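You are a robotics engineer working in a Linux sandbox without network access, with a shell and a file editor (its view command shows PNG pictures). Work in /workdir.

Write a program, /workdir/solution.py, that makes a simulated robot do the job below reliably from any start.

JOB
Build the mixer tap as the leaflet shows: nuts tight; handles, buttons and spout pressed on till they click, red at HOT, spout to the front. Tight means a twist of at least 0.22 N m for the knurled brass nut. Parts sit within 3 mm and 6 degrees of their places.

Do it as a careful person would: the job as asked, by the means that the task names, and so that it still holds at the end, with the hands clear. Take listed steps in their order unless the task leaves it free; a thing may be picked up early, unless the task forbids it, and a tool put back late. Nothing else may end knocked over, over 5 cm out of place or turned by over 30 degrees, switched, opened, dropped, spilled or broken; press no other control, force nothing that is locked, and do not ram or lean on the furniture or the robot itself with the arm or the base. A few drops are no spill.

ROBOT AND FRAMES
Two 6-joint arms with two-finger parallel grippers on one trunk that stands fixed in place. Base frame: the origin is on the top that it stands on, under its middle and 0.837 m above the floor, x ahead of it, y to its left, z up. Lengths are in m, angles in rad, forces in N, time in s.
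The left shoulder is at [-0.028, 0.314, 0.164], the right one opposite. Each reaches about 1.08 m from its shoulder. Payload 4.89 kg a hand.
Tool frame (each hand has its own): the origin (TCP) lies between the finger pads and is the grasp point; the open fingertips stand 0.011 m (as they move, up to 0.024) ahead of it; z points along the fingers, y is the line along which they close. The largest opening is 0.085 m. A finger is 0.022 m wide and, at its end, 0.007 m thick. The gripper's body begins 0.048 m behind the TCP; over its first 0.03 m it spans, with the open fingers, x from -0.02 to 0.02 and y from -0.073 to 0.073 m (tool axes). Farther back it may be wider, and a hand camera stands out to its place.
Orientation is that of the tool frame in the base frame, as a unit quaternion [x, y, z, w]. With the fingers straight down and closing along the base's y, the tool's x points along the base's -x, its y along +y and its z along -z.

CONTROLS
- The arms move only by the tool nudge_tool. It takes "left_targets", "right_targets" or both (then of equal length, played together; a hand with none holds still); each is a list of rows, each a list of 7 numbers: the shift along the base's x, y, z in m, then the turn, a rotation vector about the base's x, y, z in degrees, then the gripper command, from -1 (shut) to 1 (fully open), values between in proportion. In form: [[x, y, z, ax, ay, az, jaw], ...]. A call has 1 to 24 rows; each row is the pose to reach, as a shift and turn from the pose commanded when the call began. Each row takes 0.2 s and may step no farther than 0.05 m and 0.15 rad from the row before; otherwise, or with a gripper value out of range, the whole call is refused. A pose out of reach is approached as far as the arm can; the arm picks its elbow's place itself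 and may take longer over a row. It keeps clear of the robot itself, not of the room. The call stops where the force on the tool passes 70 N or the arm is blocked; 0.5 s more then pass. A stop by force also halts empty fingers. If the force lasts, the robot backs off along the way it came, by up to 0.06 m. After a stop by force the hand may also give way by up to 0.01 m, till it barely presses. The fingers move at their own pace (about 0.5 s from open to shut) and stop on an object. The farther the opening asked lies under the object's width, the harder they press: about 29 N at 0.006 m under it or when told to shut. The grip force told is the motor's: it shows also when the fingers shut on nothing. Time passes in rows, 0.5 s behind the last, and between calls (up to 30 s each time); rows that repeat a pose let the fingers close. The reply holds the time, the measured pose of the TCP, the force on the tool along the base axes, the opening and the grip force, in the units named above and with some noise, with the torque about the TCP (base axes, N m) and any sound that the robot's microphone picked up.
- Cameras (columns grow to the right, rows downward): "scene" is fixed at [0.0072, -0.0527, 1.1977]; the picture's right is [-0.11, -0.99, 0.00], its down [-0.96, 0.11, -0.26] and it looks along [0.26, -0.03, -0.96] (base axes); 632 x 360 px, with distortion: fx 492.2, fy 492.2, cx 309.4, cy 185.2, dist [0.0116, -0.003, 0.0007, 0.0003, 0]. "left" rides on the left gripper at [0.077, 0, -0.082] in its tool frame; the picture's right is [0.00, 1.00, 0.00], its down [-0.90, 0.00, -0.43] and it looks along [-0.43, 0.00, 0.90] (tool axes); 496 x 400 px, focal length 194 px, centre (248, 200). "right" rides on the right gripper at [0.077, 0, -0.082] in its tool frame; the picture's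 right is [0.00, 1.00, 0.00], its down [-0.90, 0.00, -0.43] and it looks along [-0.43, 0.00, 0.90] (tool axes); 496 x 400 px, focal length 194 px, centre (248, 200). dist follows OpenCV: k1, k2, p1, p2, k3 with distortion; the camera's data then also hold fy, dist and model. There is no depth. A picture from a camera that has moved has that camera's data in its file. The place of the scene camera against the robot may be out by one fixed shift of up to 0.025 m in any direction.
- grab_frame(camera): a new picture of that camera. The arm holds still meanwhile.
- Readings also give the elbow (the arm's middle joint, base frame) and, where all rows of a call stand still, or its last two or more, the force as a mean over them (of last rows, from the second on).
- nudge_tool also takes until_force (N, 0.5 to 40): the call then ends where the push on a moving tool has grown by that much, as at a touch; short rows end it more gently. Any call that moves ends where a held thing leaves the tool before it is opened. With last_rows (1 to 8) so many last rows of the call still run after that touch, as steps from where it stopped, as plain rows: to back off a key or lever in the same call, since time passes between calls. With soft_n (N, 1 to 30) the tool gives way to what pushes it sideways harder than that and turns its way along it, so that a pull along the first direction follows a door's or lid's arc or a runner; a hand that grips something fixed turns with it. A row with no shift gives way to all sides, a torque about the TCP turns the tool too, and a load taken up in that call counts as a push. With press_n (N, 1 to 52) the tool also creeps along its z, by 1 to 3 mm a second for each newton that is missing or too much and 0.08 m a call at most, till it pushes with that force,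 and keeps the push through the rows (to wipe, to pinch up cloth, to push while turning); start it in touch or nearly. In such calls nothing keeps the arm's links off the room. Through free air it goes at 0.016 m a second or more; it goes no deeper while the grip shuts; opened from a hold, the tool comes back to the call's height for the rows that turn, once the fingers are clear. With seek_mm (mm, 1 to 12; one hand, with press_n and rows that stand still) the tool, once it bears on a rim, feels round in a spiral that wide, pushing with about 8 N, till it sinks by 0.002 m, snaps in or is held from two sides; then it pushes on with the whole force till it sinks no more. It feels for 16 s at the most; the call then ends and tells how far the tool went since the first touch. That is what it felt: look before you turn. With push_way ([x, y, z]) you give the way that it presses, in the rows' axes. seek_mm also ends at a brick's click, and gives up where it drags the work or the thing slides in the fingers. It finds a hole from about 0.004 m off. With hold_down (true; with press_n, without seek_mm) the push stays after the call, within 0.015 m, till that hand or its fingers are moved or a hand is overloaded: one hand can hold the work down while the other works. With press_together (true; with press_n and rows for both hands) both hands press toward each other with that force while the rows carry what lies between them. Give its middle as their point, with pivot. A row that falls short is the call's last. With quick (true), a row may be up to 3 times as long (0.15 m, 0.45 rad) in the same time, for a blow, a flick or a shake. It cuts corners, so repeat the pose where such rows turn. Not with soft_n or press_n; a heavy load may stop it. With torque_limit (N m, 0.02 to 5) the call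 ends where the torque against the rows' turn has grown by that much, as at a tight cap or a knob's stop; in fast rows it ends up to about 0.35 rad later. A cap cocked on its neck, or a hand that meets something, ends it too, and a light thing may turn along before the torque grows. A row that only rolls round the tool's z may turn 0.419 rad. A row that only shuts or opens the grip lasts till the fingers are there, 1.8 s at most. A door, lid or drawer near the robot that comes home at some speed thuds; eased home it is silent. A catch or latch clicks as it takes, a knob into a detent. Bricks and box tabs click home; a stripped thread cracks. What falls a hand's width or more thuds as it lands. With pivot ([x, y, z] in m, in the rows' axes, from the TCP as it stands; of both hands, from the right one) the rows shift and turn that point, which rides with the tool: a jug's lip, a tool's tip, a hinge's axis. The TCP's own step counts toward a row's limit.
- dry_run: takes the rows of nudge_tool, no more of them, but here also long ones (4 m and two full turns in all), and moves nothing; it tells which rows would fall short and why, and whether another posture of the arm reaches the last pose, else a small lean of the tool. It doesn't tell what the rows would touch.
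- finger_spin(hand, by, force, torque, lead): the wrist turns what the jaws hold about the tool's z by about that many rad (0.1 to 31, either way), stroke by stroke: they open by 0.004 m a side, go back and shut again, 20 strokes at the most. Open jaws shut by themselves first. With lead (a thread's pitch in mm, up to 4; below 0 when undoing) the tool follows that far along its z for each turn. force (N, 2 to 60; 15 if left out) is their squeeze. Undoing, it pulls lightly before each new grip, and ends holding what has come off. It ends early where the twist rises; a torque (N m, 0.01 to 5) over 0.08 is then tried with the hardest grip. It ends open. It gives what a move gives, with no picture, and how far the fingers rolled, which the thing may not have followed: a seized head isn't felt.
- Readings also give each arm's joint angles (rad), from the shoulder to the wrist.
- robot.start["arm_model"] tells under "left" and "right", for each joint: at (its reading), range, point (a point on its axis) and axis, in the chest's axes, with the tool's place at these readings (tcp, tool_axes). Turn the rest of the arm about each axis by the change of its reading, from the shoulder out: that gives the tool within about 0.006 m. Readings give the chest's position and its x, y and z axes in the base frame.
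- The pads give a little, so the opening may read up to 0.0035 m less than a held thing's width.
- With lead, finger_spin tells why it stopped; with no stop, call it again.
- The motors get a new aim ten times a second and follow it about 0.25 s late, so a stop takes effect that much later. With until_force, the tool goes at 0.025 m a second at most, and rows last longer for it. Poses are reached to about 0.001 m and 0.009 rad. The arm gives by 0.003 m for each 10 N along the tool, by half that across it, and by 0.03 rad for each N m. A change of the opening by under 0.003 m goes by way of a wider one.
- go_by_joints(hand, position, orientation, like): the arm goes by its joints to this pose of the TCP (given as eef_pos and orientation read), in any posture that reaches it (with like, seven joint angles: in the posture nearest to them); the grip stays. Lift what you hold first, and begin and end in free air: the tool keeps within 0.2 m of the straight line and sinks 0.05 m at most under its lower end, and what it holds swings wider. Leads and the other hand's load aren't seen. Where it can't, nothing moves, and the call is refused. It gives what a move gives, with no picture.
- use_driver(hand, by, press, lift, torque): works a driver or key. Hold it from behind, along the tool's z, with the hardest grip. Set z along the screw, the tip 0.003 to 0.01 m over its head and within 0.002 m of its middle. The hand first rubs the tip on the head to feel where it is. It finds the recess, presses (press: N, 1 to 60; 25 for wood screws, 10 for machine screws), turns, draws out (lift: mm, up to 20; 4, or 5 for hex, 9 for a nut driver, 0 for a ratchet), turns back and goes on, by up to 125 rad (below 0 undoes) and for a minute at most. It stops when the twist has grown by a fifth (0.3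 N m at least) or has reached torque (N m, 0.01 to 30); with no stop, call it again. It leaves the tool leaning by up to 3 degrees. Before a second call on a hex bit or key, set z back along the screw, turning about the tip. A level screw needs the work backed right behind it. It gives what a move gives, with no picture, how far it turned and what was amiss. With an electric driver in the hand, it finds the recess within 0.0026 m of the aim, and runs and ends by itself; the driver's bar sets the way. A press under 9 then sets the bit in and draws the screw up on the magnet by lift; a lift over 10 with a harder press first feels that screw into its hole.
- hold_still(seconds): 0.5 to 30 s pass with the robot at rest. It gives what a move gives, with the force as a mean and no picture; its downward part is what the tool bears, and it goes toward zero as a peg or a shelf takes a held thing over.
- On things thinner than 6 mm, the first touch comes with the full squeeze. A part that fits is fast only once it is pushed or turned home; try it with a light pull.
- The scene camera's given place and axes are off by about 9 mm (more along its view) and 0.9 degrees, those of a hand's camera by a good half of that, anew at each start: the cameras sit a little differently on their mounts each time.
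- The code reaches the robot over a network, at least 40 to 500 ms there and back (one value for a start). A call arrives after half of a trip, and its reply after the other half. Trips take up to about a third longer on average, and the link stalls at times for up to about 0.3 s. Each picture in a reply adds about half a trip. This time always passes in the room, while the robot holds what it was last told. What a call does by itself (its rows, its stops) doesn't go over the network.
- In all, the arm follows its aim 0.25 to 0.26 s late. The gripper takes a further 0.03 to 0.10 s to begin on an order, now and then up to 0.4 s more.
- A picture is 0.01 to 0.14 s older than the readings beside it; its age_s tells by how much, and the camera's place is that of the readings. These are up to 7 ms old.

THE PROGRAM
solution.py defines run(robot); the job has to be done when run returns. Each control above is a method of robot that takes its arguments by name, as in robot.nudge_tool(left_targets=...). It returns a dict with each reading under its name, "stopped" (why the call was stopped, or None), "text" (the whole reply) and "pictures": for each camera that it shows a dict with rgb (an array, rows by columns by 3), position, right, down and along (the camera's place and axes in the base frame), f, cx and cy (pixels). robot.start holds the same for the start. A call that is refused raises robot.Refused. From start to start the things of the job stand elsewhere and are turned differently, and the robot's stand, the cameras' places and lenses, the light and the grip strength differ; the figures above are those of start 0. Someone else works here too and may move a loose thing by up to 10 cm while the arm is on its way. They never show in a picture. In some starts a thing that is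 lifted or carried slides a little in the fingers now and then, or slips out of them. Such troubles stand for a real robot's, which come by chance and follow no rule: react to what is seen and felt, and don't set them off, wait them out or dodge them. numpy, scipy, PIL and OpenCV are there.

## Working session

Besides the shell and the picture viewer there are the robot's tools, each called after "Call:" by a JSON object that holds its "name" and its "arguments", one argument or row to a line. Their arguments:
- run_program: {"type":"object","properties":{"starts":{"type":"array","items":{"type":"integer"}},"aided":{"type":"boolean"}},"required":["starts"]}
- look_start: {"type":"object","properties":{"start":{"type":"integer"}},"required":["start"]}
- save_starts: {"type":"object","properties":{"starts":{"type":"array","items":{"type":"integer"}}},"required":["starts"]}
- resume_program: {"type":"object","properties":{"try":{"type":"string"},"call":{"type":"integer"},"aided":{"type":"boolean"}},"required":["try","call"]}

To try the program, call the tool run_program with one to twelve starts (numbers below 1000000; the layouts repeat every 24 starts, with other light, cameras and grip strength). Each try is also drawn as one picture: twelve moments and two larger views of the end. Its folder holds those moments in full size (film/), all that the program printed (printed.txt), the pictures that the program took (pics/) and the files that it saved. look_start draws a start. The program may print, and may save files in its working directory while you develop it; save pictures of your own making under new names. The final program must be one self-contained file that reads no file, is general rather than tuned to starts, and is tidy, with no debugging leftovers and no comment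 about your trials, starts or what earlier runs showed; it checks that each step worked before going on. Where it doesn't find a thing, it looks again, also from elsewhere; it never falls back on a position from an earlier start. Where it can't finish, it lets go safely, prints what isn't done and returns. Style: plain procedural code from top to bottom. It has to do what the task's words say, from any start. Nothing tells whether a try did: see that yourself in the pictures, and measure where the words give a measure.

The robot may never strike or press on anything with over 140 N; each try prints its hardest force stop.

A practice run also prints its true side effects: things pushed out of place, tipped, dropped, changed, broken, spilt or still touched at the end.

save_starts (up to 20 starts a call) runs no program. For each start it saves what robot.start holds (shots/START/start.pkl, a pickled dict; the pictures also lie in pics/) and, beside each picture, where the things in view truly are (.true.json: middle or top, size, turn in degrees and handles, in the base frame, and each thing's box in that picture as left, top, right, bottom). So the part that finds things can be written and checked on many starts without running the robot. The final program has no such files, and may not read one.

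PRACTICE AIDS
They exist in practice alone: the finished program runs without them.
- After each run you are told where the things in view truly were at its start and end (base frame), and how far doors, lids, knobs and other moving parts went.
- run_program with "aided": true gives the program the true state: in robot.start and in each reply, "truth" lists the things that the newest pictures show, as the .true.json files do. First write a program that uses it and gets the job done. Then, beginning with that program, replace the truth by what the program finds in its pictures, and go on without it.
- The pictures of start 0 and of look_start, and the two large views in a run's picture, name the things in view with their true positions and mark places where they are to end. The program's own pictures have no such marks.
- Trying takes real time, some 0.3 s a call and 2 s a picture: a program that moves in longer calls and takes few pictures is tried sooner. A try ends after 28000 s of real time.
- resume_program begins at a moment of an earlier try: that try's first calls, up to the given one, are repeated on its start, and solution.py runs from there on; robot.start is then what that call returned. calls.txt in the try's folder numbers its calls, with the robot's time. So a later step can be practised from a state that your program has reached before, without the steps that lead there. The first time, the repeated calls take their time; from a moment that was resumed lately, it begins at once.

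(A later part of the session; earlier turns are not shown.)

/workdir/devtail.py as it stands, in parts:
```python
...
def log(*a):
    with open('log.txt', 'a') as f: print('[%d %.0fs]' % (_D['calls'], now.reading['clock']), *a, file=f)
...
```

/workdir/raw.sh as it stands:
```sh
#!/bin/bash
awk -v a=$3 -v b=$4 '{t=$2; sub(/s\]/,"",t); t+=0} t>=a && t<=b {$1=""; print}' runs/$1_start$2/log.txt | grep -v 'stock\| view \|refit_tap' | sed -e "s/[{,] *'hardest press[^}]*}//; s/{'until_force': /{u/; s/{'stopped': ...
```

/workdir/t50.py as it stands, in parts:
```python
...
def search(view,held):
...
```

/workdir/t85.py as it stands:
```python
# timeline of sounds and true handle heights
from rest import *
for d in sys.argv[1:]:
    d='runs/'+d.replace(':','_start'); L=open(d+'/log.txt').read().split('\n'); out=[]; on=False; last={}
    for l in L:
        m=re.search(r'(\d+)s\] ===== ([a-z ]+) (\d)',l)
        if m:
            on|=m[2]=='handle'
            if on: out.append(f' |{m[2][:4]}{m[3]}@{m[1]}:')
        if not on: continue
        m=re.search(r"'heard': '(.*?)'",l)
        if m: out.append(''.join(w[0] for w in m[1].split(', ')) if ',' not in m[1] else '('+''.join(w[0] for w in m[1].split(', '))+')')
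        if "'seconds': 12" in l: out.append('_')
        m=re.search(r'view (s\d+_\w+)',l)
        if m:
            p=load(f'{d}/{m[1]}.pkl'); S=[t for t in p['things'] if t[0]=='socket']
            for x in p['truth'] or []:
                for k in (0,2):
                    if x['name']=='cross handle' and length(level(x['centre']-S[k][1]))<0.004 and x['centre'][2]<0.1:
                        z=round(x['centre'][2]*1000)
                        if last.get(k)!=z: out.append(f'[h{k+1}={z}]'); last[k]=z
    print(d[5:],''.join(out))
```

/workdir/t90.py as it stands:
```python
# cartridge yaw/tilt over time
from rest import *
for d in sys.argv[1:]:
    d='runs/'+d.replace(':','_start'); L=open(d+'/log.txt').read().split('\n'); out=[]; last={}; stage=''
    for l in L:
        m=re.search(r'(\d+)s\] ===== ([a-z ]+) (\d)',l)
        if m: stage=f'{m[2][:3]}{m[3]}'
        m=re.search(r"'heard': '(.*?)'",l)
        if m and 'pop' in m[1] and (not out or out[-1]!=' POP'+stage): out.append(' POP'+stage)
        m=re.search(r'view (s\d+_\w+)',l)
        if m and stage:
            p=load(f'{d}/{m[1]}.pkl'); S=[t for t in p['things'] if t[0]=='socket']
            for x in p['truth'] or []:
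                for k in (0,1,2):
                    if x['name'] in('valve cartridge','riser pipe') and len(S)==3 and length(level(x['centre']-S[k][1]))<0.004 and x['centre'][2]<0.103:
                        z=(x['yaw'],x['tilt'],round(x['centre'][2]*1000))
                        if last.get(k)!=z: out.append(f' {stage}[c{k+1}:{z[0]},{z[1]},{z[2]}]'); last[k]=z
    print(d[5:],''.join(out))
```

```bash
cd /workdir; python3 t90.py 039:603 039:604 039:611 039:615 039:620 039:621 039:622; ./raw.sh 039 618 0 2400 170 | awk '/===== handle 1/{p=1} p' | head -60
```

```text
039_start603  car1[c1:123.0,0,74] car3[c3:-58.0,0,74] ris2[c2:-45.0,0,99] tig1[c1:122.0,0,74] tig3[c1:123.0,0,74] POPhan3
039_start604  car1[c1:116.0,0,74] car3[c3:-93.0,0,74] ris2[c2:-45.0,0,99] tig1[c2:-44.0,0,99] nut3[c3:-92.0,0,74] tig3[c2:-45.0,0,99] POPhan3
039_start611  car1[c1:-88.0,0,74] car3[c3:54.0,0,74] ris2[c2:-30.0,0,99]
039_start615  car1[c1:-42.0,0,74] car3[c3:155.0,0,74] ris2[c2:-30.0,0,99] nut1[c1:-43.0,0,74] POPhan1 POPspo2
039_start620  car1[c1:-156.0,0,74] car3[c3:-41.0,0,74] ris2[c2:-89.0,0,99] tig1[c1:-157.0,0,74] tig1[c3:-42.0,0,74] tig1[c2:-90.0,0,99] tig3[c3:-41.0,0,74] nut2[c2:-88.0,0,99] han3[c3:-42.0,0,74]
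039_start621  car1[c1:-22.0,0,74] car3[c3:168.0,0,74] ris2[c2:-75.0,0,99]
039_start622  car1[c1:45.0,0,74] car3[c3:-23.0,0,74] ris2[c2:-75.0,0,99] POPhan1 han1[c1:46.0,0,74]
1144s] ===== handle 1
1144s] plan handle R lean 0 [0. 0.] open 51 tilt 0 [377.4 -491.1 10. ] world -0 -0 seat
1150s] L 18 [268.2 329.5 280.3] F [-1.0 -0.8 0.4] w 0.0529
1152s] R 1 [-428.1 -676.2 341.4] F [-0.3 1.1 -0.4] w 0.0508
1158s] R 24 [351.4 -624.1 276.5] F [-0.1 1.3 -0.1] w 0.0508
1160s] R 8 [379.5 -491. 108.1] F [0.6 0.1 0.4] w 0.0508
1162s] colour 0.76 score 0.72 handle
1162s] closer [0.2 -0.1 0. ] TRUTH-est [0.5 0.2 0.5] tilt 0 yaw -90.0
1163s] R 1 [377.8 -492.4 108.3] F [-0.7 -0.4 0.8] w 0.0508
1167s] R 15 {u5} [376.8 -491.3 50.2] F [-0.4 -1.5 -0.1] w 0.0508
1168s] R 3 {u5} [376.9 -490.7 41.2] F [-0.2 0.0 -0.2] w 0.0508
1169s] R 2 [376.8 -490.7 41.1] F [-0.4 0.2 0.1] w 0.0508
1171s] R 2 [376.8 -490.7 41. ] F [0.1 -0.4 -0.1] w 0.0508
1172s] R 2 [377.1 -490.7 42. ] F [-0.8 0.6 0.3] w 0.0508
1173s] R 2 [378.2 -491.6 41.8] F [0.8 0.1 0.7] w 0.0508
1175s] R 2 [378.2 -491.5 42. ] F [0.0 0.0 -0.4] w 0.0359
1177s] R 5 [377. -490.7 61.3] F [0.1 -0.8 -1.4] w 0.0359
1177s] load [0.8 0. 32. ] [-0.0026 -0. -1. ] w 35.9
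1178s] R 1 [377.3 -490.1 77.4] F [0.1 0.3 -0.5] w 0.0359
1184s] R 24 [309.8 -47.7 198.3] F [-0.2 0.7 -0.8] w 0.0359
1186s] R 4 [264.6 -18.1 151.3] F [0.1 -0.4 -0.6] w 0.0359
1187s] refit_load False [0. 0. 0.] turn [0. 0. 0.] TRUTH-est [0.1 0.3 -0. ] tilt 3 yaw -43.0
1187s] guide 0.65 socket top-socket [0. 0. 0.]
1190s] R 3 [234.1 -22.9 156.7] F [-0.1 -0.5 -0.5] w 0.0359
1192s] R 4 {u5} [234.1 -19.8 145.4] F [-0.3 0.9 -0.3] w 0.0359 foot [0.2 0.4 113.4]
1193s] R 4 {u3.5} [234.3 -20.8 135.9] F [0.0 0.1 -1.1] w 0.0359 foot [0.4 -0.6 103.9]
1194s] R 2 [234.4 -20.8 135.8] F [-0.2 0.4 -0.8] w 0.0359
1196s] R 2 [234.4 -20.8 135.8] F [-0.4 -0.6 -1.0] w 0.0359
1197s] R 2 [234.3 -20.7 135.6] F [1.2 -0.4 -1.1] w 0.0359
1202s] R 24 {u3.5} [233.2 -20.6 113.3] F [-1.1 -0.5 0.4] w 0.0359 foot [-0.4 -0.2 81.3] {'stopped': 'stopped in row 21 (right hand): touch' 'heard': 'snap'}
1202s] seated foot [-0.4 -0.2 81.3] clicked True
1202s] press_home
1204s] R 6 {p14.0} [233.1 -20.6 113.2] F [-3.6 -3.3 13.5] w 0.0359
1205s] R 3 [234.2 -19.7 110.1] F [-0.3 -0.3 0.3] w 0.046 pop
1206s] R 2 [234.1 -19.8 110.1] F [0.1 -0.2 0.2] w 0.046
1208s] R 2 [232.7 -20.6 114.2] F [-0.6 0.5 -0.2] w 0.046
1210s] R 2 [233.1 -20.7 114.3] F [2.6 2.6 0.3] w 0.036
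1212s] R 6 {p14.0} [233.2 -20.7 114.4] F [-0.3 -0.8 15.1] w 0.036 snap
1213s] R 3 [232.4 -21.1 112.1] F [-0.7 -0.4 0.0] w 0.0459 pop
1214s] R 2 [232.4 -21.1 112.1] F [0.1 1.0 -0.2] w 0.0459
1215s] R 2 [231.6 -20.5 114.2] F [0.1 0.0 -0.5] w 0.0459
1217s] R 2 [233.1 -20.3 114.8] F [3.2 0.2 -0.2] w 0.0361 snap
1219s] R 6 {p14.0} [233.1 -20.3 114.8] F [1.0 -2.8 12.6] w 0.0361
1221s] R 3 [232.3 -20. 111.6] F [-0.1 -0.7 -0.3] w 0.0458 pop
1222s] R 2 [232.3 -19.9 111.6] F [-0.7 0.3 0.0] w 0.0458
1223s] R 2 [232.9 -19.4 116.2] F [0.5 0.4 0.8] w 0.0458
1224s] R 2 [233.2 -20.3 116.4] F [-0.4 -0.3 0.7] w 0.036 snap
1237s] . hold_ R 0 {'seconds': 12.0} [233.2 -20.4 116.4] F [0.4 -1.6 -0.1] w 0.036
1239s] R 6 {p14.0} [233.2 -20.3 116.4] F [0.5 -6.3 13.1] w 0.036
1240s] R 3 [233.4 -19.5 114.8] F [0.1 0.2 -0.5] w 0.0458 pop
1242s] R 2 [233.4 -19.6 114.7] F [-0.6 0.0 -0.2] w 0.0458
1243s] R 2 [234.3 -20.2 117.4] F [-0.7 1.4 -0.1] w 0.0458
1245s] R 2 [234.1 -20.2 117.3] F [-0.4 0.1 -0.2] w 0.0359
1247s] R 6 {p14.0} [233.6 -20.2 117.2] F [-3.0 -2.7 13.3] w 0.0359 snap
1248s] R 3 [233.6 -20.3 115.6] F [0.1 -0.8 0.9] w 0.0464 pop
1249s] R 2 [233.6 -20.4 115.5] F [-0.2 -0.2 -0.5] w 0.0464
1251s] R 2 [234.1 -19.5 117. ] F [0.4 -1.1 -0.7] w 0.0464
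1252s] R 2 [233.1 -20.2 117.1] F [-1.7 -2.9 0.7] w 0.0361 snap
1254s] R 6 {p14.0} [233.1 -20.2 117.1] F [-3.9 -4.8 11.7] w 0.0361
1256s] R 3 [233.7 -19.5 116.1] F [-0.7 0.1 0.5] w 0.0461
```

```bash
cd /workdir; cat > t91.py <<'E'
import glob,re,sys
for d in sorted(glob.glob('runs/03[789]_start*')):
    L=open(d+'/log.txt').read()
    H=re.findall(r"'heard': '(.*?)'",L); W=[w for h in H for w in h.split(', ')]
    from collections import Counter
    c=Counter(W); placed=re.findall(r'PLACED (handle|red button|blue button|spout)',L)
    print(d[5:],dict(c),'bal',c['snap']+c['click']-c['pop'],'placed',len(placed))
E
python3 t91.py; ls runs/039_start600 | grep -v pkl; grep -h "heard" runs/039_start618/log.txt | sed 's/.*heard/heard/' | sort | uniq -c
```

```text
037_start336 {'snap': 20, 'pop': 18} bal 2 placed 2
037_start338 {'snap': 1} bal 1 placed 1
037_start339 {'snap': 41, 'pop': 40} bal 1 placed 1
037_start340 {'snap': 6, 'pop': 2, 'thud': 4} bal 4 placed 4
037_start347 {'thud': 1, 'snap': 36, 'pop': 35} bal 1 placed 1
037_start351 {'snap': 1} bal 1 placed 1
037_start354 {'snap': 4} bal 4 placed 4
037_start355 {} bal 0 placed 0
037_start356 {'snap': 12, 'pop': 7} bal 5 placed 5
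037_start357 {'thud': 2} bal 0 placed 0
037_start358 {'snap': 14, 'pop': 12} bal 2 placed 4
037_start359 {} bal 0 placed 0
038_start481 {'snap': 19, 'pop': 14} bal 5 placed 5
038_start485 {'snap': 5} bal 5 placed 5
038_start486 {'snap': 20, 'pop': 18} bal 2 placed 2
038_start487 {} bal 0 placed 0
038_start488 {'thud': 2} bal 0 placed 0
038_start489 {'snap': 17, 'pop': 13, 'thud': 1} bal 4 placed 4
038_start490 {'snap': 5} bal 5 placed 5
038_start492 {'snap': 5} bal 5 placed 5
038_start493 {'snap': 5} bal 5 placed 5
038_start494 {'snap': 5, 'thud': 1, 'pop': 1} bal 4 placed 4
038_start496 {'snap': 4} bal 4 placed 4
038_start497 {'snap': 16, 'pop': 11} bal 5 placed 5
039_start600 {'snap': 5, 'pop': 1} bal 4 placed 4
039_start602 {'snap': 5} bal 5 placed 5
039_start603 {'snap': 17, 'pop': 12} bal 5 placed 5
039_start604 {'snap': 9, 'pop': 4} bal 5 placed 5
039_start611 {'snap': 5} bal 5 placed 5
039_start615 {'snap': 20, 'pop': 16, 'thud': 3} bal 4 placed 4
039_start618 {'snap': 19, 'pop': 16} bal 3 placed 5
039_start619 {'snap': 14, 'pop': 11} bal 3 placed 5
039_start620 {'snap': 5} bal 5 placed 5
039_start621 {'snap': 5} bal 5 placed 5
039_start622 {'snap': 8, 'pop': 3} bal 5 placed 5
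039_start623 {'snap': 51, 'pop': 47} bal 4 placed 4
calls.txt
film
film.png
log.txt
pics
printed.txt
solution.py
     15 heard': 'pop'}
     18 heard': 'snap'}
      1 heard': 'snap, pop'}
```

```bash
cd /workdir; ./raw.sh 039 621 0 2400 150 | awk '/===== tighten 1/{p=1} p' | head -52; cat > t92.py <<'E'
import glob,re
for d in sorted(glob.glob('runs/039_start*')):
    L=open(d+'/log.txt').read().split('===== tighten')[1:]; o=[]
    for s in L:
        s=s.split('=====')[0]; m=re.search(r'turning (\w+) lean (\S+) (\d+)',s)
        if m: o.append(f"{m[1][0]}{m[2]}/{m[3]}x{s.count('torque_limit')}={int(m[3])*s.count('torque_limit')}")
    print(d[-3:],o)
E
python3 t92.py
```

```text
411s] ===== tighten 1
411s] turning L lean -0 120
414s] L 8 [365.9 38. 142.1] F [0.4 0.2 0.2] w 0.0444 T 0.01
419s] L 14 {u5} [365.4 37.8 87.6] F [0.6 0.0 -0.5] w 0.0444 T -0.01
420s] L 3 {u5} [365.3 38. 79. ] F [-0.5 1.1 -0.5] w 0.0444 T -0.02
422s] L 2 [365.3 38. 79.1] F [-0.6 -0.6 -0.8] w 0.0444 T -0.03
426s] L 17 {'torque_limit': 0.15} [365.5 38. 78.7] F [-0.2 0.7 2.5] w 0.0361 T 0.06
429s] L 11 {'quick': True} [365.5 38.2 78.3] F [-0.9 0.4 -0.1] w 0.0445 T 0.01
434s] L 17 {'torque_limit': 0.15} [365.5 38.1 77.9] F [3.6 -1.2 -0.7] w 0.036 T 0.03
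437s] L 11 {'quick': True} [365.2 38. 78.3] F [-0.4 -0.2 -0.4] w 0.0445 T -0.04
441s] L 17 {'torque_limit': 0.15} [365.6 38.1 77.9] F [4.0 1.2 -0.1] w 0.036 T 0.04
445s] L 11 {'quick': True} [366. 38. 78.2] F [-0.2 -0.4 -0.3] w 0.0445 T 0.00
449s] L 17 {'torque_limit': 0.15} [365.3 37.8 77.6] F [-1.2 -4.1 1.6] w 0.0359 T 0.02
453s] L 11 {'quick': True} [365.2 37.4 76.4] F [-0.6 0.2 0.8] w 0.0444 T -0.03
457s] L 17 {'torque_limit': 0.15} [365.6 38.1 76.1] F [1.0 3.8 0.2] w 0.036 T 0.03
460s] L 11 {'quick': True} [365.5 37.9 76.5] F [-0.2 -0.5 0.4] w 0.0443 T -0.01
464s] L 17 {'torque_limit': 0.15} [365.4 38. 76.1] F [-0.3 -0.9 -0.2] w 0.036 T -0.04
468s] L 11 {'quick': True} [365.4 38. 75.7] F [0.6 0.8 0.9] w 0.0448 T -0.03
472s] L 17 {'torque_limit': 0.15} [365.3 37.9 75.4] F [-0.9 0.4 -0.2] w 0.0359 T 0.02
475s] L 11 {'quick': True} [365. 37.5 75.4] F [-1.3 0.6 -1.0] w 0.0444 T -0.05
479s] L 17 {'torque_limit': 0.15} [365.4 38. 75. ] F [-3.6 1.4 0.1] w 0.0364 T 0.01
483s] L 11 {'quick': True} [365.8 37.2 74.9] F [0.0 0.7 -0.3] w 0.044 T 0.00
487s] L 17 {'torque_limit': 0.15} [365. 37.6 74.4] F [0.3 0.6 0.9] w 0.0359 T 0.05
490s] L 11 {'quick': True} [365.2 37.6 74.1] F [-1.0 0.6 -1.0] w 0.0445 T -0.03
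492s] L 17 {'torque_limit': 0.15} [365.5 37.9 74.1] F [0.0 -0.8 0.8] w 0.0361 T -0.08 {'stopped': 'stopped in row 3 (left hand): the torque grew by th
493s] L 3 {'quick': True} [365.4 38. 74. ] F [0.8 0.3 0.2] w 0.0444 T 0.02
495s] L 2 [365.3 38. 74.1] F [-2.7 0.2 0.3] w 0.0355 T -0.06
496s] L 3 [365.3 38. 74.1] F [-0.3 0.3 0.2] w 0.0355 T 0.10
496s] twist 0.10
498s] L 3 [365.2 38.1 74. ] F [1.0 -0.4 0.8] w 0.0361 T 0.31
498s] twist 0.31
499s] L 3 [366.3 37.4 74. ] F [-0.3 -0.5 0.8] w 0.0361 T 0.20
499s] twist 0.20
500s] L 3 [366.3 37.3 74. ] F [-0.1 -0.3 0.9] w 0.0361 T 0.15
500s] twist 0.15
502s] L 3 [365.8 37.7 74. ] F [-1.4 1.6 0.4] w 0.0354 T 0.10
502s] twist 0.10
504s] L 3 [366.2 37. 74.3] F [0.4 -1.0 -3.5] w 0.0353 T -0.01
504s] twist -0.01
505s] L 3 [365.5 37.7 74.8] F [-1.6 2.2 -1.6] w 0.0347 T 0.25
505s] twist 0.25
507s] L 3 [365.5 37.6 74.8] F [-0.5 -0.1 -0.4] w 0.0347 T 0.41
507s] twist 0.41
509s] L 5 {'quick': True} [365.4 37.7 75. ] F [0.4 -0.4 -0.6] w 0.0444 T 0.03
511s] L 3 [364.2 38.4 146.3] F [-0.3 0.3 0.4] w 0.0444 T 0.00
512s] colour 0.74 score 0.80 nut
512s] shows_seated True nut 1 score 0.80 dz -0.4 col 0.74
512s] PLACED nut TRUTH-est [0. -0.2 0. ] tilt 0 yaw -166.0
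512s] ===== nut 3
512s] plan nut L lean 0 [0. 0.] open 49 tilt 0 [185.6 -292.5 0. ] world -0 -0 seat
516s] L 13 [185.7 -293.2 106.2] F [-0.4 0.5 -0.8] w 0.0493
518s] colour 0.77 score 0.76 nut
600 ['r-0/120x10=1200', 'l-0/120x10=1200', 'l35/80x14=1120']
602 ['r-0/120x10=1200', 'r-0/120x10=1200', 'r35/120x10=1200']
603 ['r-0/120x10=1200', 'r-0/120x10=1200', 'r35/80x14=1120']
604 ['r-0/120x10=1200', 'r-0/120x10=1200', 'r-35/120x10=1200']
611 ['r-0/120x10=1200', 'r-0/120x10=1200', 'l35/120x10=1200']
615 ['r-0/120x10=1200', 'r-0/120x10=1200', 'r-35/80x15=1200']
618 ['r-0/120x10=1200', 'r-0/120x10=1200', 'r35/80x14=1120']
619 ['r-0/120x10=1200', 'r-0/120x10=1200', 'r-35/80x14=1120']
620 ['l-0/120x10=1200', 'l-0/120x10=1200', 'r-35/80x14=1120']
621 ['l-0/120x10=1200', 'l-0/120x10=1200', 'l35/80x14=1120']
622 ['r-0/120x10=1200', 'r-0/120x10=1200', 'l35/80x14=1120']
623 ['r-0/120x10=1200', 'l-0/120x10=1200', 'r-35/80x14=1120']
```

```bash
cd /workdir; python3 t85.py 039:618 039:619 037:358 039:603 039:604 039:615 039:622 039:623 038:481 038:497 038:489 037:356 037:340
```

```text
039_start618  |hand1@1144:spspsps_psps[h1=96] |hand3@1261:sp(sp)p |hand3@1327:[h1=95][h3=95]spspsps_pspsps_[h3=96] |red 1@1437:sp |red 1@1493:[h3=95]p |red 1@1676:s |blue3@1770:s |spri2@1833: |coll2@1894: |spou2@1947:s
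039_start619  |hand1@916:sps[h1=96] |hand3@970:pspspsp_spspsps_psps[h3=96][h1=95] |red 1@1113:s |blue3@1155:(ps)[h3=95] |spri2@1198: |coll2@1280: |spou2@1358: |spou2@1400: |spou2@1422: |spou2@1716:s
037_start358  |hand1@1484:spspspspspspsp |hand1@1561:s[h1=96] |hand3@1590: |hand3@1649:(sp)ps[h1=95][h3=96] |red 1@1782:s |blue3@1848: |blue3@1896:s |spri2@1975: |coll2@2067: |coll2@2127: |coll2@2174: |spou2@2213:sp |spou2@2285: |spou2@2323:sp |spou2@2404:p
039_start603  |hand1@930:s[h1=96] |hand3@984:spspsp_spspsp_spspsps_pspsps_[h3=96] |red 1@1155:s |blue3@1193:s |spri2@1234: |coll2@1325: |spou2@1362:s
039_start604  |hand1@901:s[h1=96] |hand3@946:spspsps_ps[h3=96] |red 1@1031:s |blue3@1080:s |spri2@1121: |coll2@1184: |spou2@1227:s
039_start615  |hand1@1219:spspsp_spspsp_spspsps_pspsps_pspsps_[h1=96] |hand3@1472:s[h3=96] |red 1@1530:s |blue3@1581:s |spri2@1635: |coll2@1706: |spou2@1838:sp |spou2@1922:(tt)t |spou2@1990: |spou2@2214: |spou2@2383:
039_start622  |hand1@1117:spspsps_[h1=96] |hand3@1206:s[h3=96] |red 1@1266:s |blue3@1358:s |spri2@1403: |coll2@1484: |spou2@1555: |spou2@1602: |spou2@1624: |spou2@1688:s
039_start623  |hand1@1597:s[h1=96] |hand3@1652:spspsp_spspsps_pspsps_pspsps_pspsps_pspsps_pspsp_spspsp_spspsp_spspsp_spspsp_spspsp_spspsps_p |hand3@2103:[h3=95]spspspsp_spspsps_[h3=96] |red 1@2211:s |blue3@2253: |blue3@2297:s |spri2@2337:
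038_start481  |hand1@1052:spsp |hand1@1116:[h1=97]spspsp |hand1@1163:spsp |hand1@1209:spsp |hand1@1256:spsp |hand1@1301:spsp |hand1@1351:sps |hand3@1383: |hand3@1541:s[h3=96] |red 1@1637: |red 1@1688:s |blue3@1768:s |spri2@1822: |coll2@1948: |spou2@2001:s
038_start497  |hand1@1140:s[h1=97] |hand3@1198:spsp |hand3@1269:[h3=96]spspsp |hand3@1330:spsp |hand3@1384:spsp |hand3@1436:spsp |hand3@1487:s |red 1@1620:s |blue3@1672:s |spri2@1721: |coll2@1776: |spou2@1834:s
038_start489  |hand1@1128:s[h1=96] |hand3@1177:spsp |hand3@1254:[h3=95]spsp |hand3@1307:spsp |hand3@1362:spspsp |hand3@1413:spsp |hand3@1466:sps[h3=96] |red 1@1503: |red 1@1569:s |blue3@1614:s |spri2@1662: |coll2@1739: |spou2@1798: |spou2@1858: |spou2@1950:sp |spou2@2145:t |spou2@2369:
037_start356  |hand1@1206:s[h1=96] |hand3@1261: |hand3@1330:spspspspspsp |hand3@1508:sps[h3=96] |red 1@1536: |red 1@1589:s |blue3@1646:s |spri2@1702: |coll2@1769: |spou2@1814:s
037_start340  |hand1@964:s |hand3@1016:spsps[h3=96] |red 1@1080:s |blue3@1134: |blue3@1180:[h1=96]s |spri2@1236:(tttt) |spri2@1434: |spri2@1460: |spri2@1676: |spri2@2014: |spri2@2249:
```

```bash
cd /workdir; ./raw.sh 039 619 945 1030 150; echo; ./raw.sh 039 619 1180 1198 170
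```

```text
945s] R 24 [274.9 -128. 153. ] F [0.4 -0.2 -0.1] w 0.0361
946s] refit_load False [0. 0. 0.] turn [0. 0. 0.] TRUTH-est [0.7 -0.7 -0.5] tilt 1 yaw 1.0
946s] guide 0.64 socket top-socket [0. 0. 0.]
948s] R 3 [297.2 -148. 158. ] F [-1.2 0.0 -0.8] w 0.0361
949s] R 4 {u5} [297.4 -147.9 145.4] F [0.7 -0.2 -0.6] w 0.0361 foot [0.3 0.4 112.2]
951s] R 3 {u3.5} [297. -148.4 136.1] F [0.1 0.2 -1.3] w 0.0361 foot [-0. 0.1 102.9]
952s] R 2 [297.3 -148.5 136.9] F [0.3 0.2 -0.9] w 0.0361
956s] R 24 {u3.5} [296.6 -148.1 114.7] F [-0.4 0.5 -2.4] w 0.0361 foot [-0.2 0.2 81.5] {'stopped': 'stopped in row 21 (right hand): touch' 'heard': 's
956s] seated foot [-0.2 0.2 81.5] clicked True
956s] press_home
958s] R 6 {p14.0} [296.6 -148.1 114.6] F [-4.5 -2.1 14.0] w 0.0361
959s] R 3 [297.2 -148.4 111.7] F [-0.7 -0.1 -0.6] w 0.0464 pop
960s] R 2 [297.2 -148.4 111.8] F [0.4 0.0 0.7] w 0.0464
961s] R 2 [296.4 -148.5 115.2] F [-0.1 0.1 -0.2] w 0.0464
963s] R 2 [296.4 -148.4 115.3] F [-0.9 0.0 1.3] w 0.036
964s] R 6 {p14.0} [296.4 -148.3 115.3] F [-5.1 -1.4 14.5] w 0.036 snap
966s] R 3 [296.6 -148.4 114.4] F [-0.6 0.0 -0.6] w 0.0465
967s] R 2 [296.7 -148.3 114.5] F [0.3 -0.5 0.7] w 0.0465
968s] R 2 [296.7 -148.3 114.5] F [0.6 -0.1 0.4] w 0.0465
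969s] R 2 [296.7 -148.5 146.5] F [-1.1 -0.1 -0.2] w 0.0465
970s] colour 0.84 score 0.53 handle
970s] shows_seated True handle 1 score 0.53 dz -0.4 col 0.84
970s] PLACED handle TRUTH-est [0.1 -0.1 -0.5] tilt 0 yaw 2.0
970s] ===== handle 3
970s] plan handle R lean 7 [0. 0.] open 51 tilt 0 [377.3 -491.6 10. ] world 7 7 seat
975s] R 19 [391.1 -364.7 181.8] F [0.7 0.2 0.4] w 0.0515
978s] R 12 [376.6 -489.9 106.3] F [0.2 -0.1 0.3] w 0.0515
980s] colour 0.75 score 0.63 handle
980s] closer [0.5 0. 0. ] TRUTH-est [-0.8 0.5 0.5] tilt 0 yaw -90.0
980s] R 1 [376.1 -488.7 106.3] F [1.0 -0.3 -0.7] w 0.0515
984s] R 14 {u5} [375.6 -488.6 52.1] F [0.2 -0.2 0.4] w 0.0515
985s] R 3 {u5} [375.8 -489.5 42.5] F [0.5 0.2 0.7] w 0.0515
986s] R 2 [375.6 -489.5 42.6] F [0.3 0.0 0.5] w 0.0515
988s] R 2 [375.4 -489.6 42.7] F [-0.3 0.0 0.2] w 0.0362
990s] R 5 [375.3 -489.5 62.4] F [0.2 -0.6 -0.8] w 0.0362
990s] load [0.9 0. 32.8] [-0.1201 0. -0.9928] w 36.2
990s] R 1 [375.7 -489.7 78.9] F [-0.6 -0.3 -1.3] w 0.0362
996s] R 21 [465.3 -123.4 152.3] F [0.5 0.2 -1.0] w 0.0362
997s] refit_load False [0. 0. 0.] turn [0. 0. 0.] TRUTH-est [-0.4 -1. -0.1] tilt 2 yaw 1.0
997s] guide 0.61 socket top-socket [0. 0. 0.]
999s] R 3 [444.9 -144.6 157.3] F [-0.3 0.3 -1.0] w 0.0362
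1001s] R 4 {u5} [444.7 -143.7 145.7] F [0.6 0.0 -1.0] w 0.0362 foot [-0.3 0.8 113. ]
1002s] R 4 {u3.5} [445.1 -143.6 135.7] F [-0.5 0.5 -1.3] w 0.0362 foot [0.1 0.9 103. ]
1003s] R 2 [444.9 -143.5 136.4] F [0.0 0.1 -0.7] w 0.0362
1004s] R 2 [444.6 -144.8 136.3] F [0.0 0.7 -0.9] w 0.0362
1006s] R 2 [444.6 -144.8 136.2] F [-0.2 -0.4 -0.9] w 0.0362
1006s] R 2 [444.6 -144.8 136. ] F [0.0 0.4 -0.4] w 0.0362
1008s] R 24 {u3.5} [445.3 -144.9 133.2] F [0.0 -0.2 0.2] w 0.0362 foot [0.3 -0.4 100.5] TOUCH5
1010s] R 6 {p10.0} [445.5 -144.8 133.1] F [-2.4 -1.4 10.2] w 0.0362 foot [0.5 -0.3 100.4] pop
1011s] R 3 [445.8 -145. 135.5] F [-0.7 0.4 -0.7] w 0.0362
1013s] R 24 {u3.5} [445.7 -145.3 133.2] F [-1.2 0.1 0.3] w 0.0362 foot [0.7 -0.8 100.5] TOUCH4
1014s] R 6 {p10.0} [445.9 -145.2 133.1] F [-2.3 -0.8 10.1] w 0.0362 foot [0.9 -0.7 100.4]
1016s] R 3 [444.9 -145.1 135.5] F [0.4 -0.1 0.3] w 0.0362
1017s] R 24 {u3.5} [443.9 -144.7 133.1] F [0.2 0.2 0.5] w 0.0362 foot [-1.1 -0.1 100.4] TOUCH4
1019s] R 6 {p10.0} [444.1 -144.7 133. ] F [-3.2 -0.4 6.7] w 0.0362 foot [-0.8 -0.1 100.3]
1020s] R 3 [445. -146.2 134. ] F [0.1 -0.5 -0.9] w 0.0362
1021s] R 23 {u3.5} [445. -146.3 133.2] F [-0.3 -0.2 0.3] w 0.0362 foot [-0. -1.7 100.5] TOUCH3
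1023s] R 6 {p10.0} [445.1 -146.3 133. ] F [-2.4 -1.5 9.6] w 0.0362 foot [0.1 -1.7 100.3]
1024s] R 3 [445.8 -143.6 135.4] F [-0.5 -0.5 -1.0] w 0.0362
1026s] R 24 {u3.5} [445.3 -143.5 131.7] F [0.5 -0.5 -2.0] w 0.0362 foot [0.3 0.9 99. ] TOUCH6
1028s] R 6 {p10.0} [445.8 -143.2 115.7] F [0.3 4.1 0.7] w 0.0362 foot [0.8 1.3 83. ]
1028s] seated foot [0.8 1.3 83. ] clicked False
1028s] press_home
1030s] R 6 {p14.0} [446. -143.4 113.7] F [-3.2 2.0 14.8] w 0.0362 snap

1180s] R 6 [470.5 -166.5 158.4] F [-0.2 -0.4 -0.3] w 0.0171
1181s] refit_load False [0. 0. 0.] turn [0. 0. 0.]
1181s] guide 0.59 socket top-socket [0. 0. 0.]
1183s] R 3 [449.9 -146.3 162.4] F [1.1 0.3 0.3] w 0.0171
1184s] R 4 {u5} [450. -145.8 150.4] F [0.1 0.9 0.4] w 0.0171 foot [0. -0.5 123.1]
1186s] R 4 {u3.5} [450.2 -145. 141.2] F [-0.3 -0.4 0.2] w 0.0171 foot [0.2 0.3 113.9]
1187s] R 2 [450.4 -144.8 142.6] F [0.1 -0.7 -0.7] w 0.0171
1188s] R 2 [450. -145.5 141. ] F [-0.4 -0.3 -0.4] w 0.0171
1190s] R 14 {u3.5} [450. -144.8 132.8] F [0.2 0.3 0.6] w 0.0171 foot [0.1 0.4 105.5] {'stopped': 'stopped in row 10 (right hand): touch' 'heard': 'pop snap'}
1190s] seated foot [0.1 0.4 105.5] clicked True
1190s] press_home
1192s] R 6 {p14.0} [450.1 -144.8 132.5] F [-2.6 -1.0 11.6] w 0.0171
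1194s] R 3 [449.6 -144.9 129.8] F [-1.0 -0.5 0.5] w 0.0264
1194s] R 2 [449.6 -144.8 129.8] F [0.9 0.1 0.3] w 0.0264
1196s] R 2 [449.6 -144.9 129.8] F [1.1 0.3 0.1] w 0.0264
1197s] R 2 [450.6 -145.1 161.8] F [0.1 -0.7 -0.1] w 0.0264
1198s] colour 0.80 score 0.88 blue button
1198s] shows_seated True blue button 1 score 0.88 dz -0.5 col 0.80
1198s] PLACED blue button
1198s] ===== spring 2
1198s] plan spring R lean 0 [0. 0.] open 38 tilt 0 [496.4 -480.9 0. ] world -0 -0 seat
```

```bash
cd /workdir; for d in runs/03[789]_start*; do awk -v d=${d#runs/} '/===== spout/{p=1} p && /plan spout/{pl=$5" "$7" "$8$9$10} p && /SHIFTED/{$1="";$2="";$3=""; sh=sh" S"$0} p && /refit_load/{t=$2; r=$4; n=index($0,"TRUTH"); s=d" "t" "pl" "r" "(n?substr($0,n+9):"")" |"sh; gsub(/ +/," ",s); print s; sh=""}' $d/log.txt; done | sed 's/_start/:/' | cut -c1-200; ./raw.sh 039 615 1895 1994 140 | grep -v "colour\|found\|LOOK" | head -50
```

```text
037:356 1838s] right 0 [0.0.]open False |
037:358 2242s] right 0 [0.0.]open False |
037:358 2288s] right 0 [0.0.]open False |
037:358 2326s] right 0 [0.0.]open False |
037:358 2461s] right 0 [0.0.]open False |
038:481 2030s] right 0 [0.0.]open False |
038:485 1577s] left 7 [0.0.]open False |
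038:489 2032s] right 75 [0.0.]open False |
038:490 1490s] left 7 [0.0.]open False |
038:492 1780s] left 7 [0.0.]open False [-0.4 -0.5 0.4] tilt 0 yaw -30.0 |
038:493 1689s] right 0 [0.0.]open False [ 0. -0.4 0.4] tilt 0 yaw 34.0 |
038:494 1410s] right 0 [0.0.]open True |
038:494 1703s] right 60 [0.0.]open True |
038:494 1922s] left 45 [0.0.]open True |
038:494 1932s] left 45 [0.0.]open False |
038:494 2018s] left 45 [0.0.]open True |
038:494 2028s] left 45 [0.0.]open False |
038:497 1869s] right 0 [0.0.]open False |
039:600 1370s] right 0 [0.0.]open False | S [-41.2 -0. -3.6] [ 0. -44.2 0. ]
039:600 1422s] right 0 [0.0.]open False |
039:600 1491s] right 0 [0.0.]open False |
039:600 1542s] right 0 [0.0.]open False |
039:600 1593s] right 0 [0.0.]open False |
039:600 1662s] right 0 [0.0.]open False |
039:600 1727s] right 0 [0.0.]open False |
039:600 1785s] right 0 [0.0.]open False |
039:600 1840s] right 0 [0.0.]open False |
039:600 2379s] left 35 [0.0.]open False |
039:602 1263s] right 0 [0.0.]open False | S [-38.3 -0. -3.7] [ 0. -41.2 -0. ]
039:603 1384s] right 0 [0.0.]open False [-0.1 -0.4 -0.1] tilt 0 yaw 93.0 |
039:604 1255s] right 0 [0.0.]open False |
039:611 1314s] right 0 [0.0.]open False [-0.3 -0.2 0.5] tilt 0 yaw -176.0 |
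039:615 1881s] right 0 [0.0.]open False |
039:615 1951s] right 0 [0.0.]open True | S [ 0. -0. 5.7] [0. 0. 0.] S [ 0. -0. 6.6] [0. 0. 0.]
039:618 1972s] right 0 [0.0.]open False |
039:619 1387s] right 0 [0.0.]open True | S [-41.2 -0. -3.7] [ 0. -45. -0.] S [-41.3 -0. -3.4] [ 0. -45.1 -0. ]
039:619 1405s] right 0 [0.0.]open False |
039:619 1426s] right 0 [0.0.]open False |
039:619 1840s] right 25 [0.0.]open False |
039:620 2163s] right 0 [0.0.]open False |
039:621 1478s] right 0 [0.0.]open False |
039:622 1586s] right 0 [0.0.]open True | S [-40.8 -0. -6.8] [ -0. -44.4 0. ] S [-41.2 -0. -10.1] [ 0. -44.5 -0. ]
039:622 1606s] right 0 [0.0.]open False |
039:622 1628s] right 0 [0.0.]open False |
039:622 1807s] right 60 [0.0.]open False |
1898s] R 22 {u3.5} [284.9 -129.1 211. ] F [-0.6 0.5 0.1] w 0.0161 foot [-0.4 0. 135. ] TOUCH18
1900s] R 6 {p12.0} [285.1 -129.6 210.1] F [0.0 -3.8 10.7] w 0.0161 foot [-0. -0.3 134.1] snap
1900s] seated foot [-0. -0.3 134.1] clicked True
1900s] press_home
1903s] R 6 {p14.0} [285.1 -129.6 210.1] F [-0.4 -4.1 12.3] w 0.0161
1905s] R 3 [283.8 -129.5 208.1] F [0.4 0.6 -0.2] w 0.0251 pop
1906s] R 2 [283.8 -129.5 208.1] F [-0.5 0.0 -0.3] w 0.0251
1908s] R 2 [285.5 -129.7 210.5] F [1.0 -0.9 -0.9] w 0.0251
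1909s] R 2 [285.5 -129.6 210.5] F [0.1 -0.3 0.1] w 0.016
1911s] R 6 {p14.0} [285.9 -129.2 209.1] F [-2.0 -2.2 15.3] w 0.016
1913s] R 6 {p21.0} [286.1 -129.4 209. ] F [-1.1 -0.1 20.7] w 0.016
1916s] R 3 [286. -129. 203.5] F [0.5 0.3 0.3] w 0.0251
1917s] R 2 [286. -129. 203.5] F [-0.6 0.9 -0.5] w 0.0251
1918s] R 1 [286. -129. 203.5] F [0.3 -0.5 -0.5] w 0.0251
1920s] R 2 [286. -129. 203.5] F [0.2 0.2 -0.5] w 0.0251
1922s] R 4 [283.9 -131.1 282.9] F [-0.4 -0.1 -0.2] w 0.0251
1922s] TROUBLE the spout does not click on
1922s] ===== spout 2
1922s] plan spout R lean 0 [0. 0.] open 30 tilt 0 [285.1 -129.4 134. ] world -0 -0 seat
1923s] R 2 [286. -129.1 281.1] F [-0.2 1.3 -0.3] w 0.0301
1925s] closer [-1.8 0.5 0. ]
1927s] R 1 [283.1 -128.6 282.3] F [0.6 0.2 0.7] w 0.0301
1931s] R 16 {u5} [283.3 -127.9 218.1] F [0.0 0.2 -0.3] w 0.0301
1932s] R 3 {u5} [283.6 -127.9 210.2] F [0.5 0.7 1.2] w 0.0301
1934s] R 2 [282.8 -128.6 210.5] F [0.4 -0.6 0.2] w 0.0301
1935s] R 2 [282.7 -128.6 210.5] F [0.1 -0.2 0.0] w 0.0301
1937s] R 2 [282.8 -128.6 210.5] F [0.3 -0.8 0.8] w 0.0301
1938s] R 2 [282.8 -128.7 209.2] F [0.5 -0.4 -0.3] w 0.0301
1940s] R 2 [282.8 -128.8 209.3] F [-0.7 -1.2 0.9] w 0.0159
1942s] R 4 [283.8 -129.9 229.3] F [-0.7 1.0 -1.2] w 0.0159
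1942s] load [-1. 0. 75.3] [0.0059 0. -1. ] w 15.9
1943s] R 1 [284.7 -129.8 246.9] F [0.8 -0.3 -1.0] w 0.0159
1944s] R 3 [314.5 -133.7 244.5] F [-0.2 -0.1 -1.8] w 0.0159
1946s] SHIFTED [0. -0. 5.7] [0. 0. 0.]
1949s] R 3 [312.6 -153.7 264. ] F [-0.1 0.0 -0.2] w 0.0159
1951s] SHIFTED [0. -0. 6.6] [0. 0. 0.]
1951s] refit_load True [0. -0. 6.6] turn [0. 0. 0.]
1951s] guide 0.00 riser top-socket [0. 0. 0.] TRUTH-est [0. -0.1 0. ] tilt 0 yaw -30.0
1955s] R 3 [283.9 -130.7 256.9] F [-0.2 0.2 -1.2] w 0.0159
1956s] R 4 {u5} [284.1 -128.1 244.3] F [0.0 0.4 -0.6] w 0.0159 foot [-0.2 1.8 162.4]
1958s] R 4 {u3.5} [284.2 -127.2 235.4] F [0.0 0.3 -1.3] w 0.0159 foot [-0.5 2.1 153.5]
1960s] R 2 [283.4 -130.2 234.8] F [0.0 -0.7 -0.8] w 0.0159
1961s] R 2 [284.6 -129.9 234.1] F [-0.7 -0.1 -0.4] w 0.0159
1964s] R 22 {u3.5} [284.5 -129.5 224.9] F [-0.4 0.1 -0.4] w 0.0159 foot [-0. 0.1 143. ] TOUCH11
1966s] R 6 {p12.0} [284.9 -129.2 224.7] F [-2.1 -0.8 10.7] w 0.0159 foot [0. 0.3 142.8]
1966s] seated foot [0. 0.3 142.8] clicked False
1966s] press_home
1968s] R 6 {p14.0} [284.9 -129.1 224.7] F [-2.0 -0.9 13.1] w 0.0159
1971s] R 6 {p21.0} [285.3 -129. 224.5] F [-1.7 -0.4 18.0] w 0.0159
1974s] R 3 [283.9 -129.1 219.3] F [-0.2 -0.1 0.0] w 0.0252 thud thud
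```

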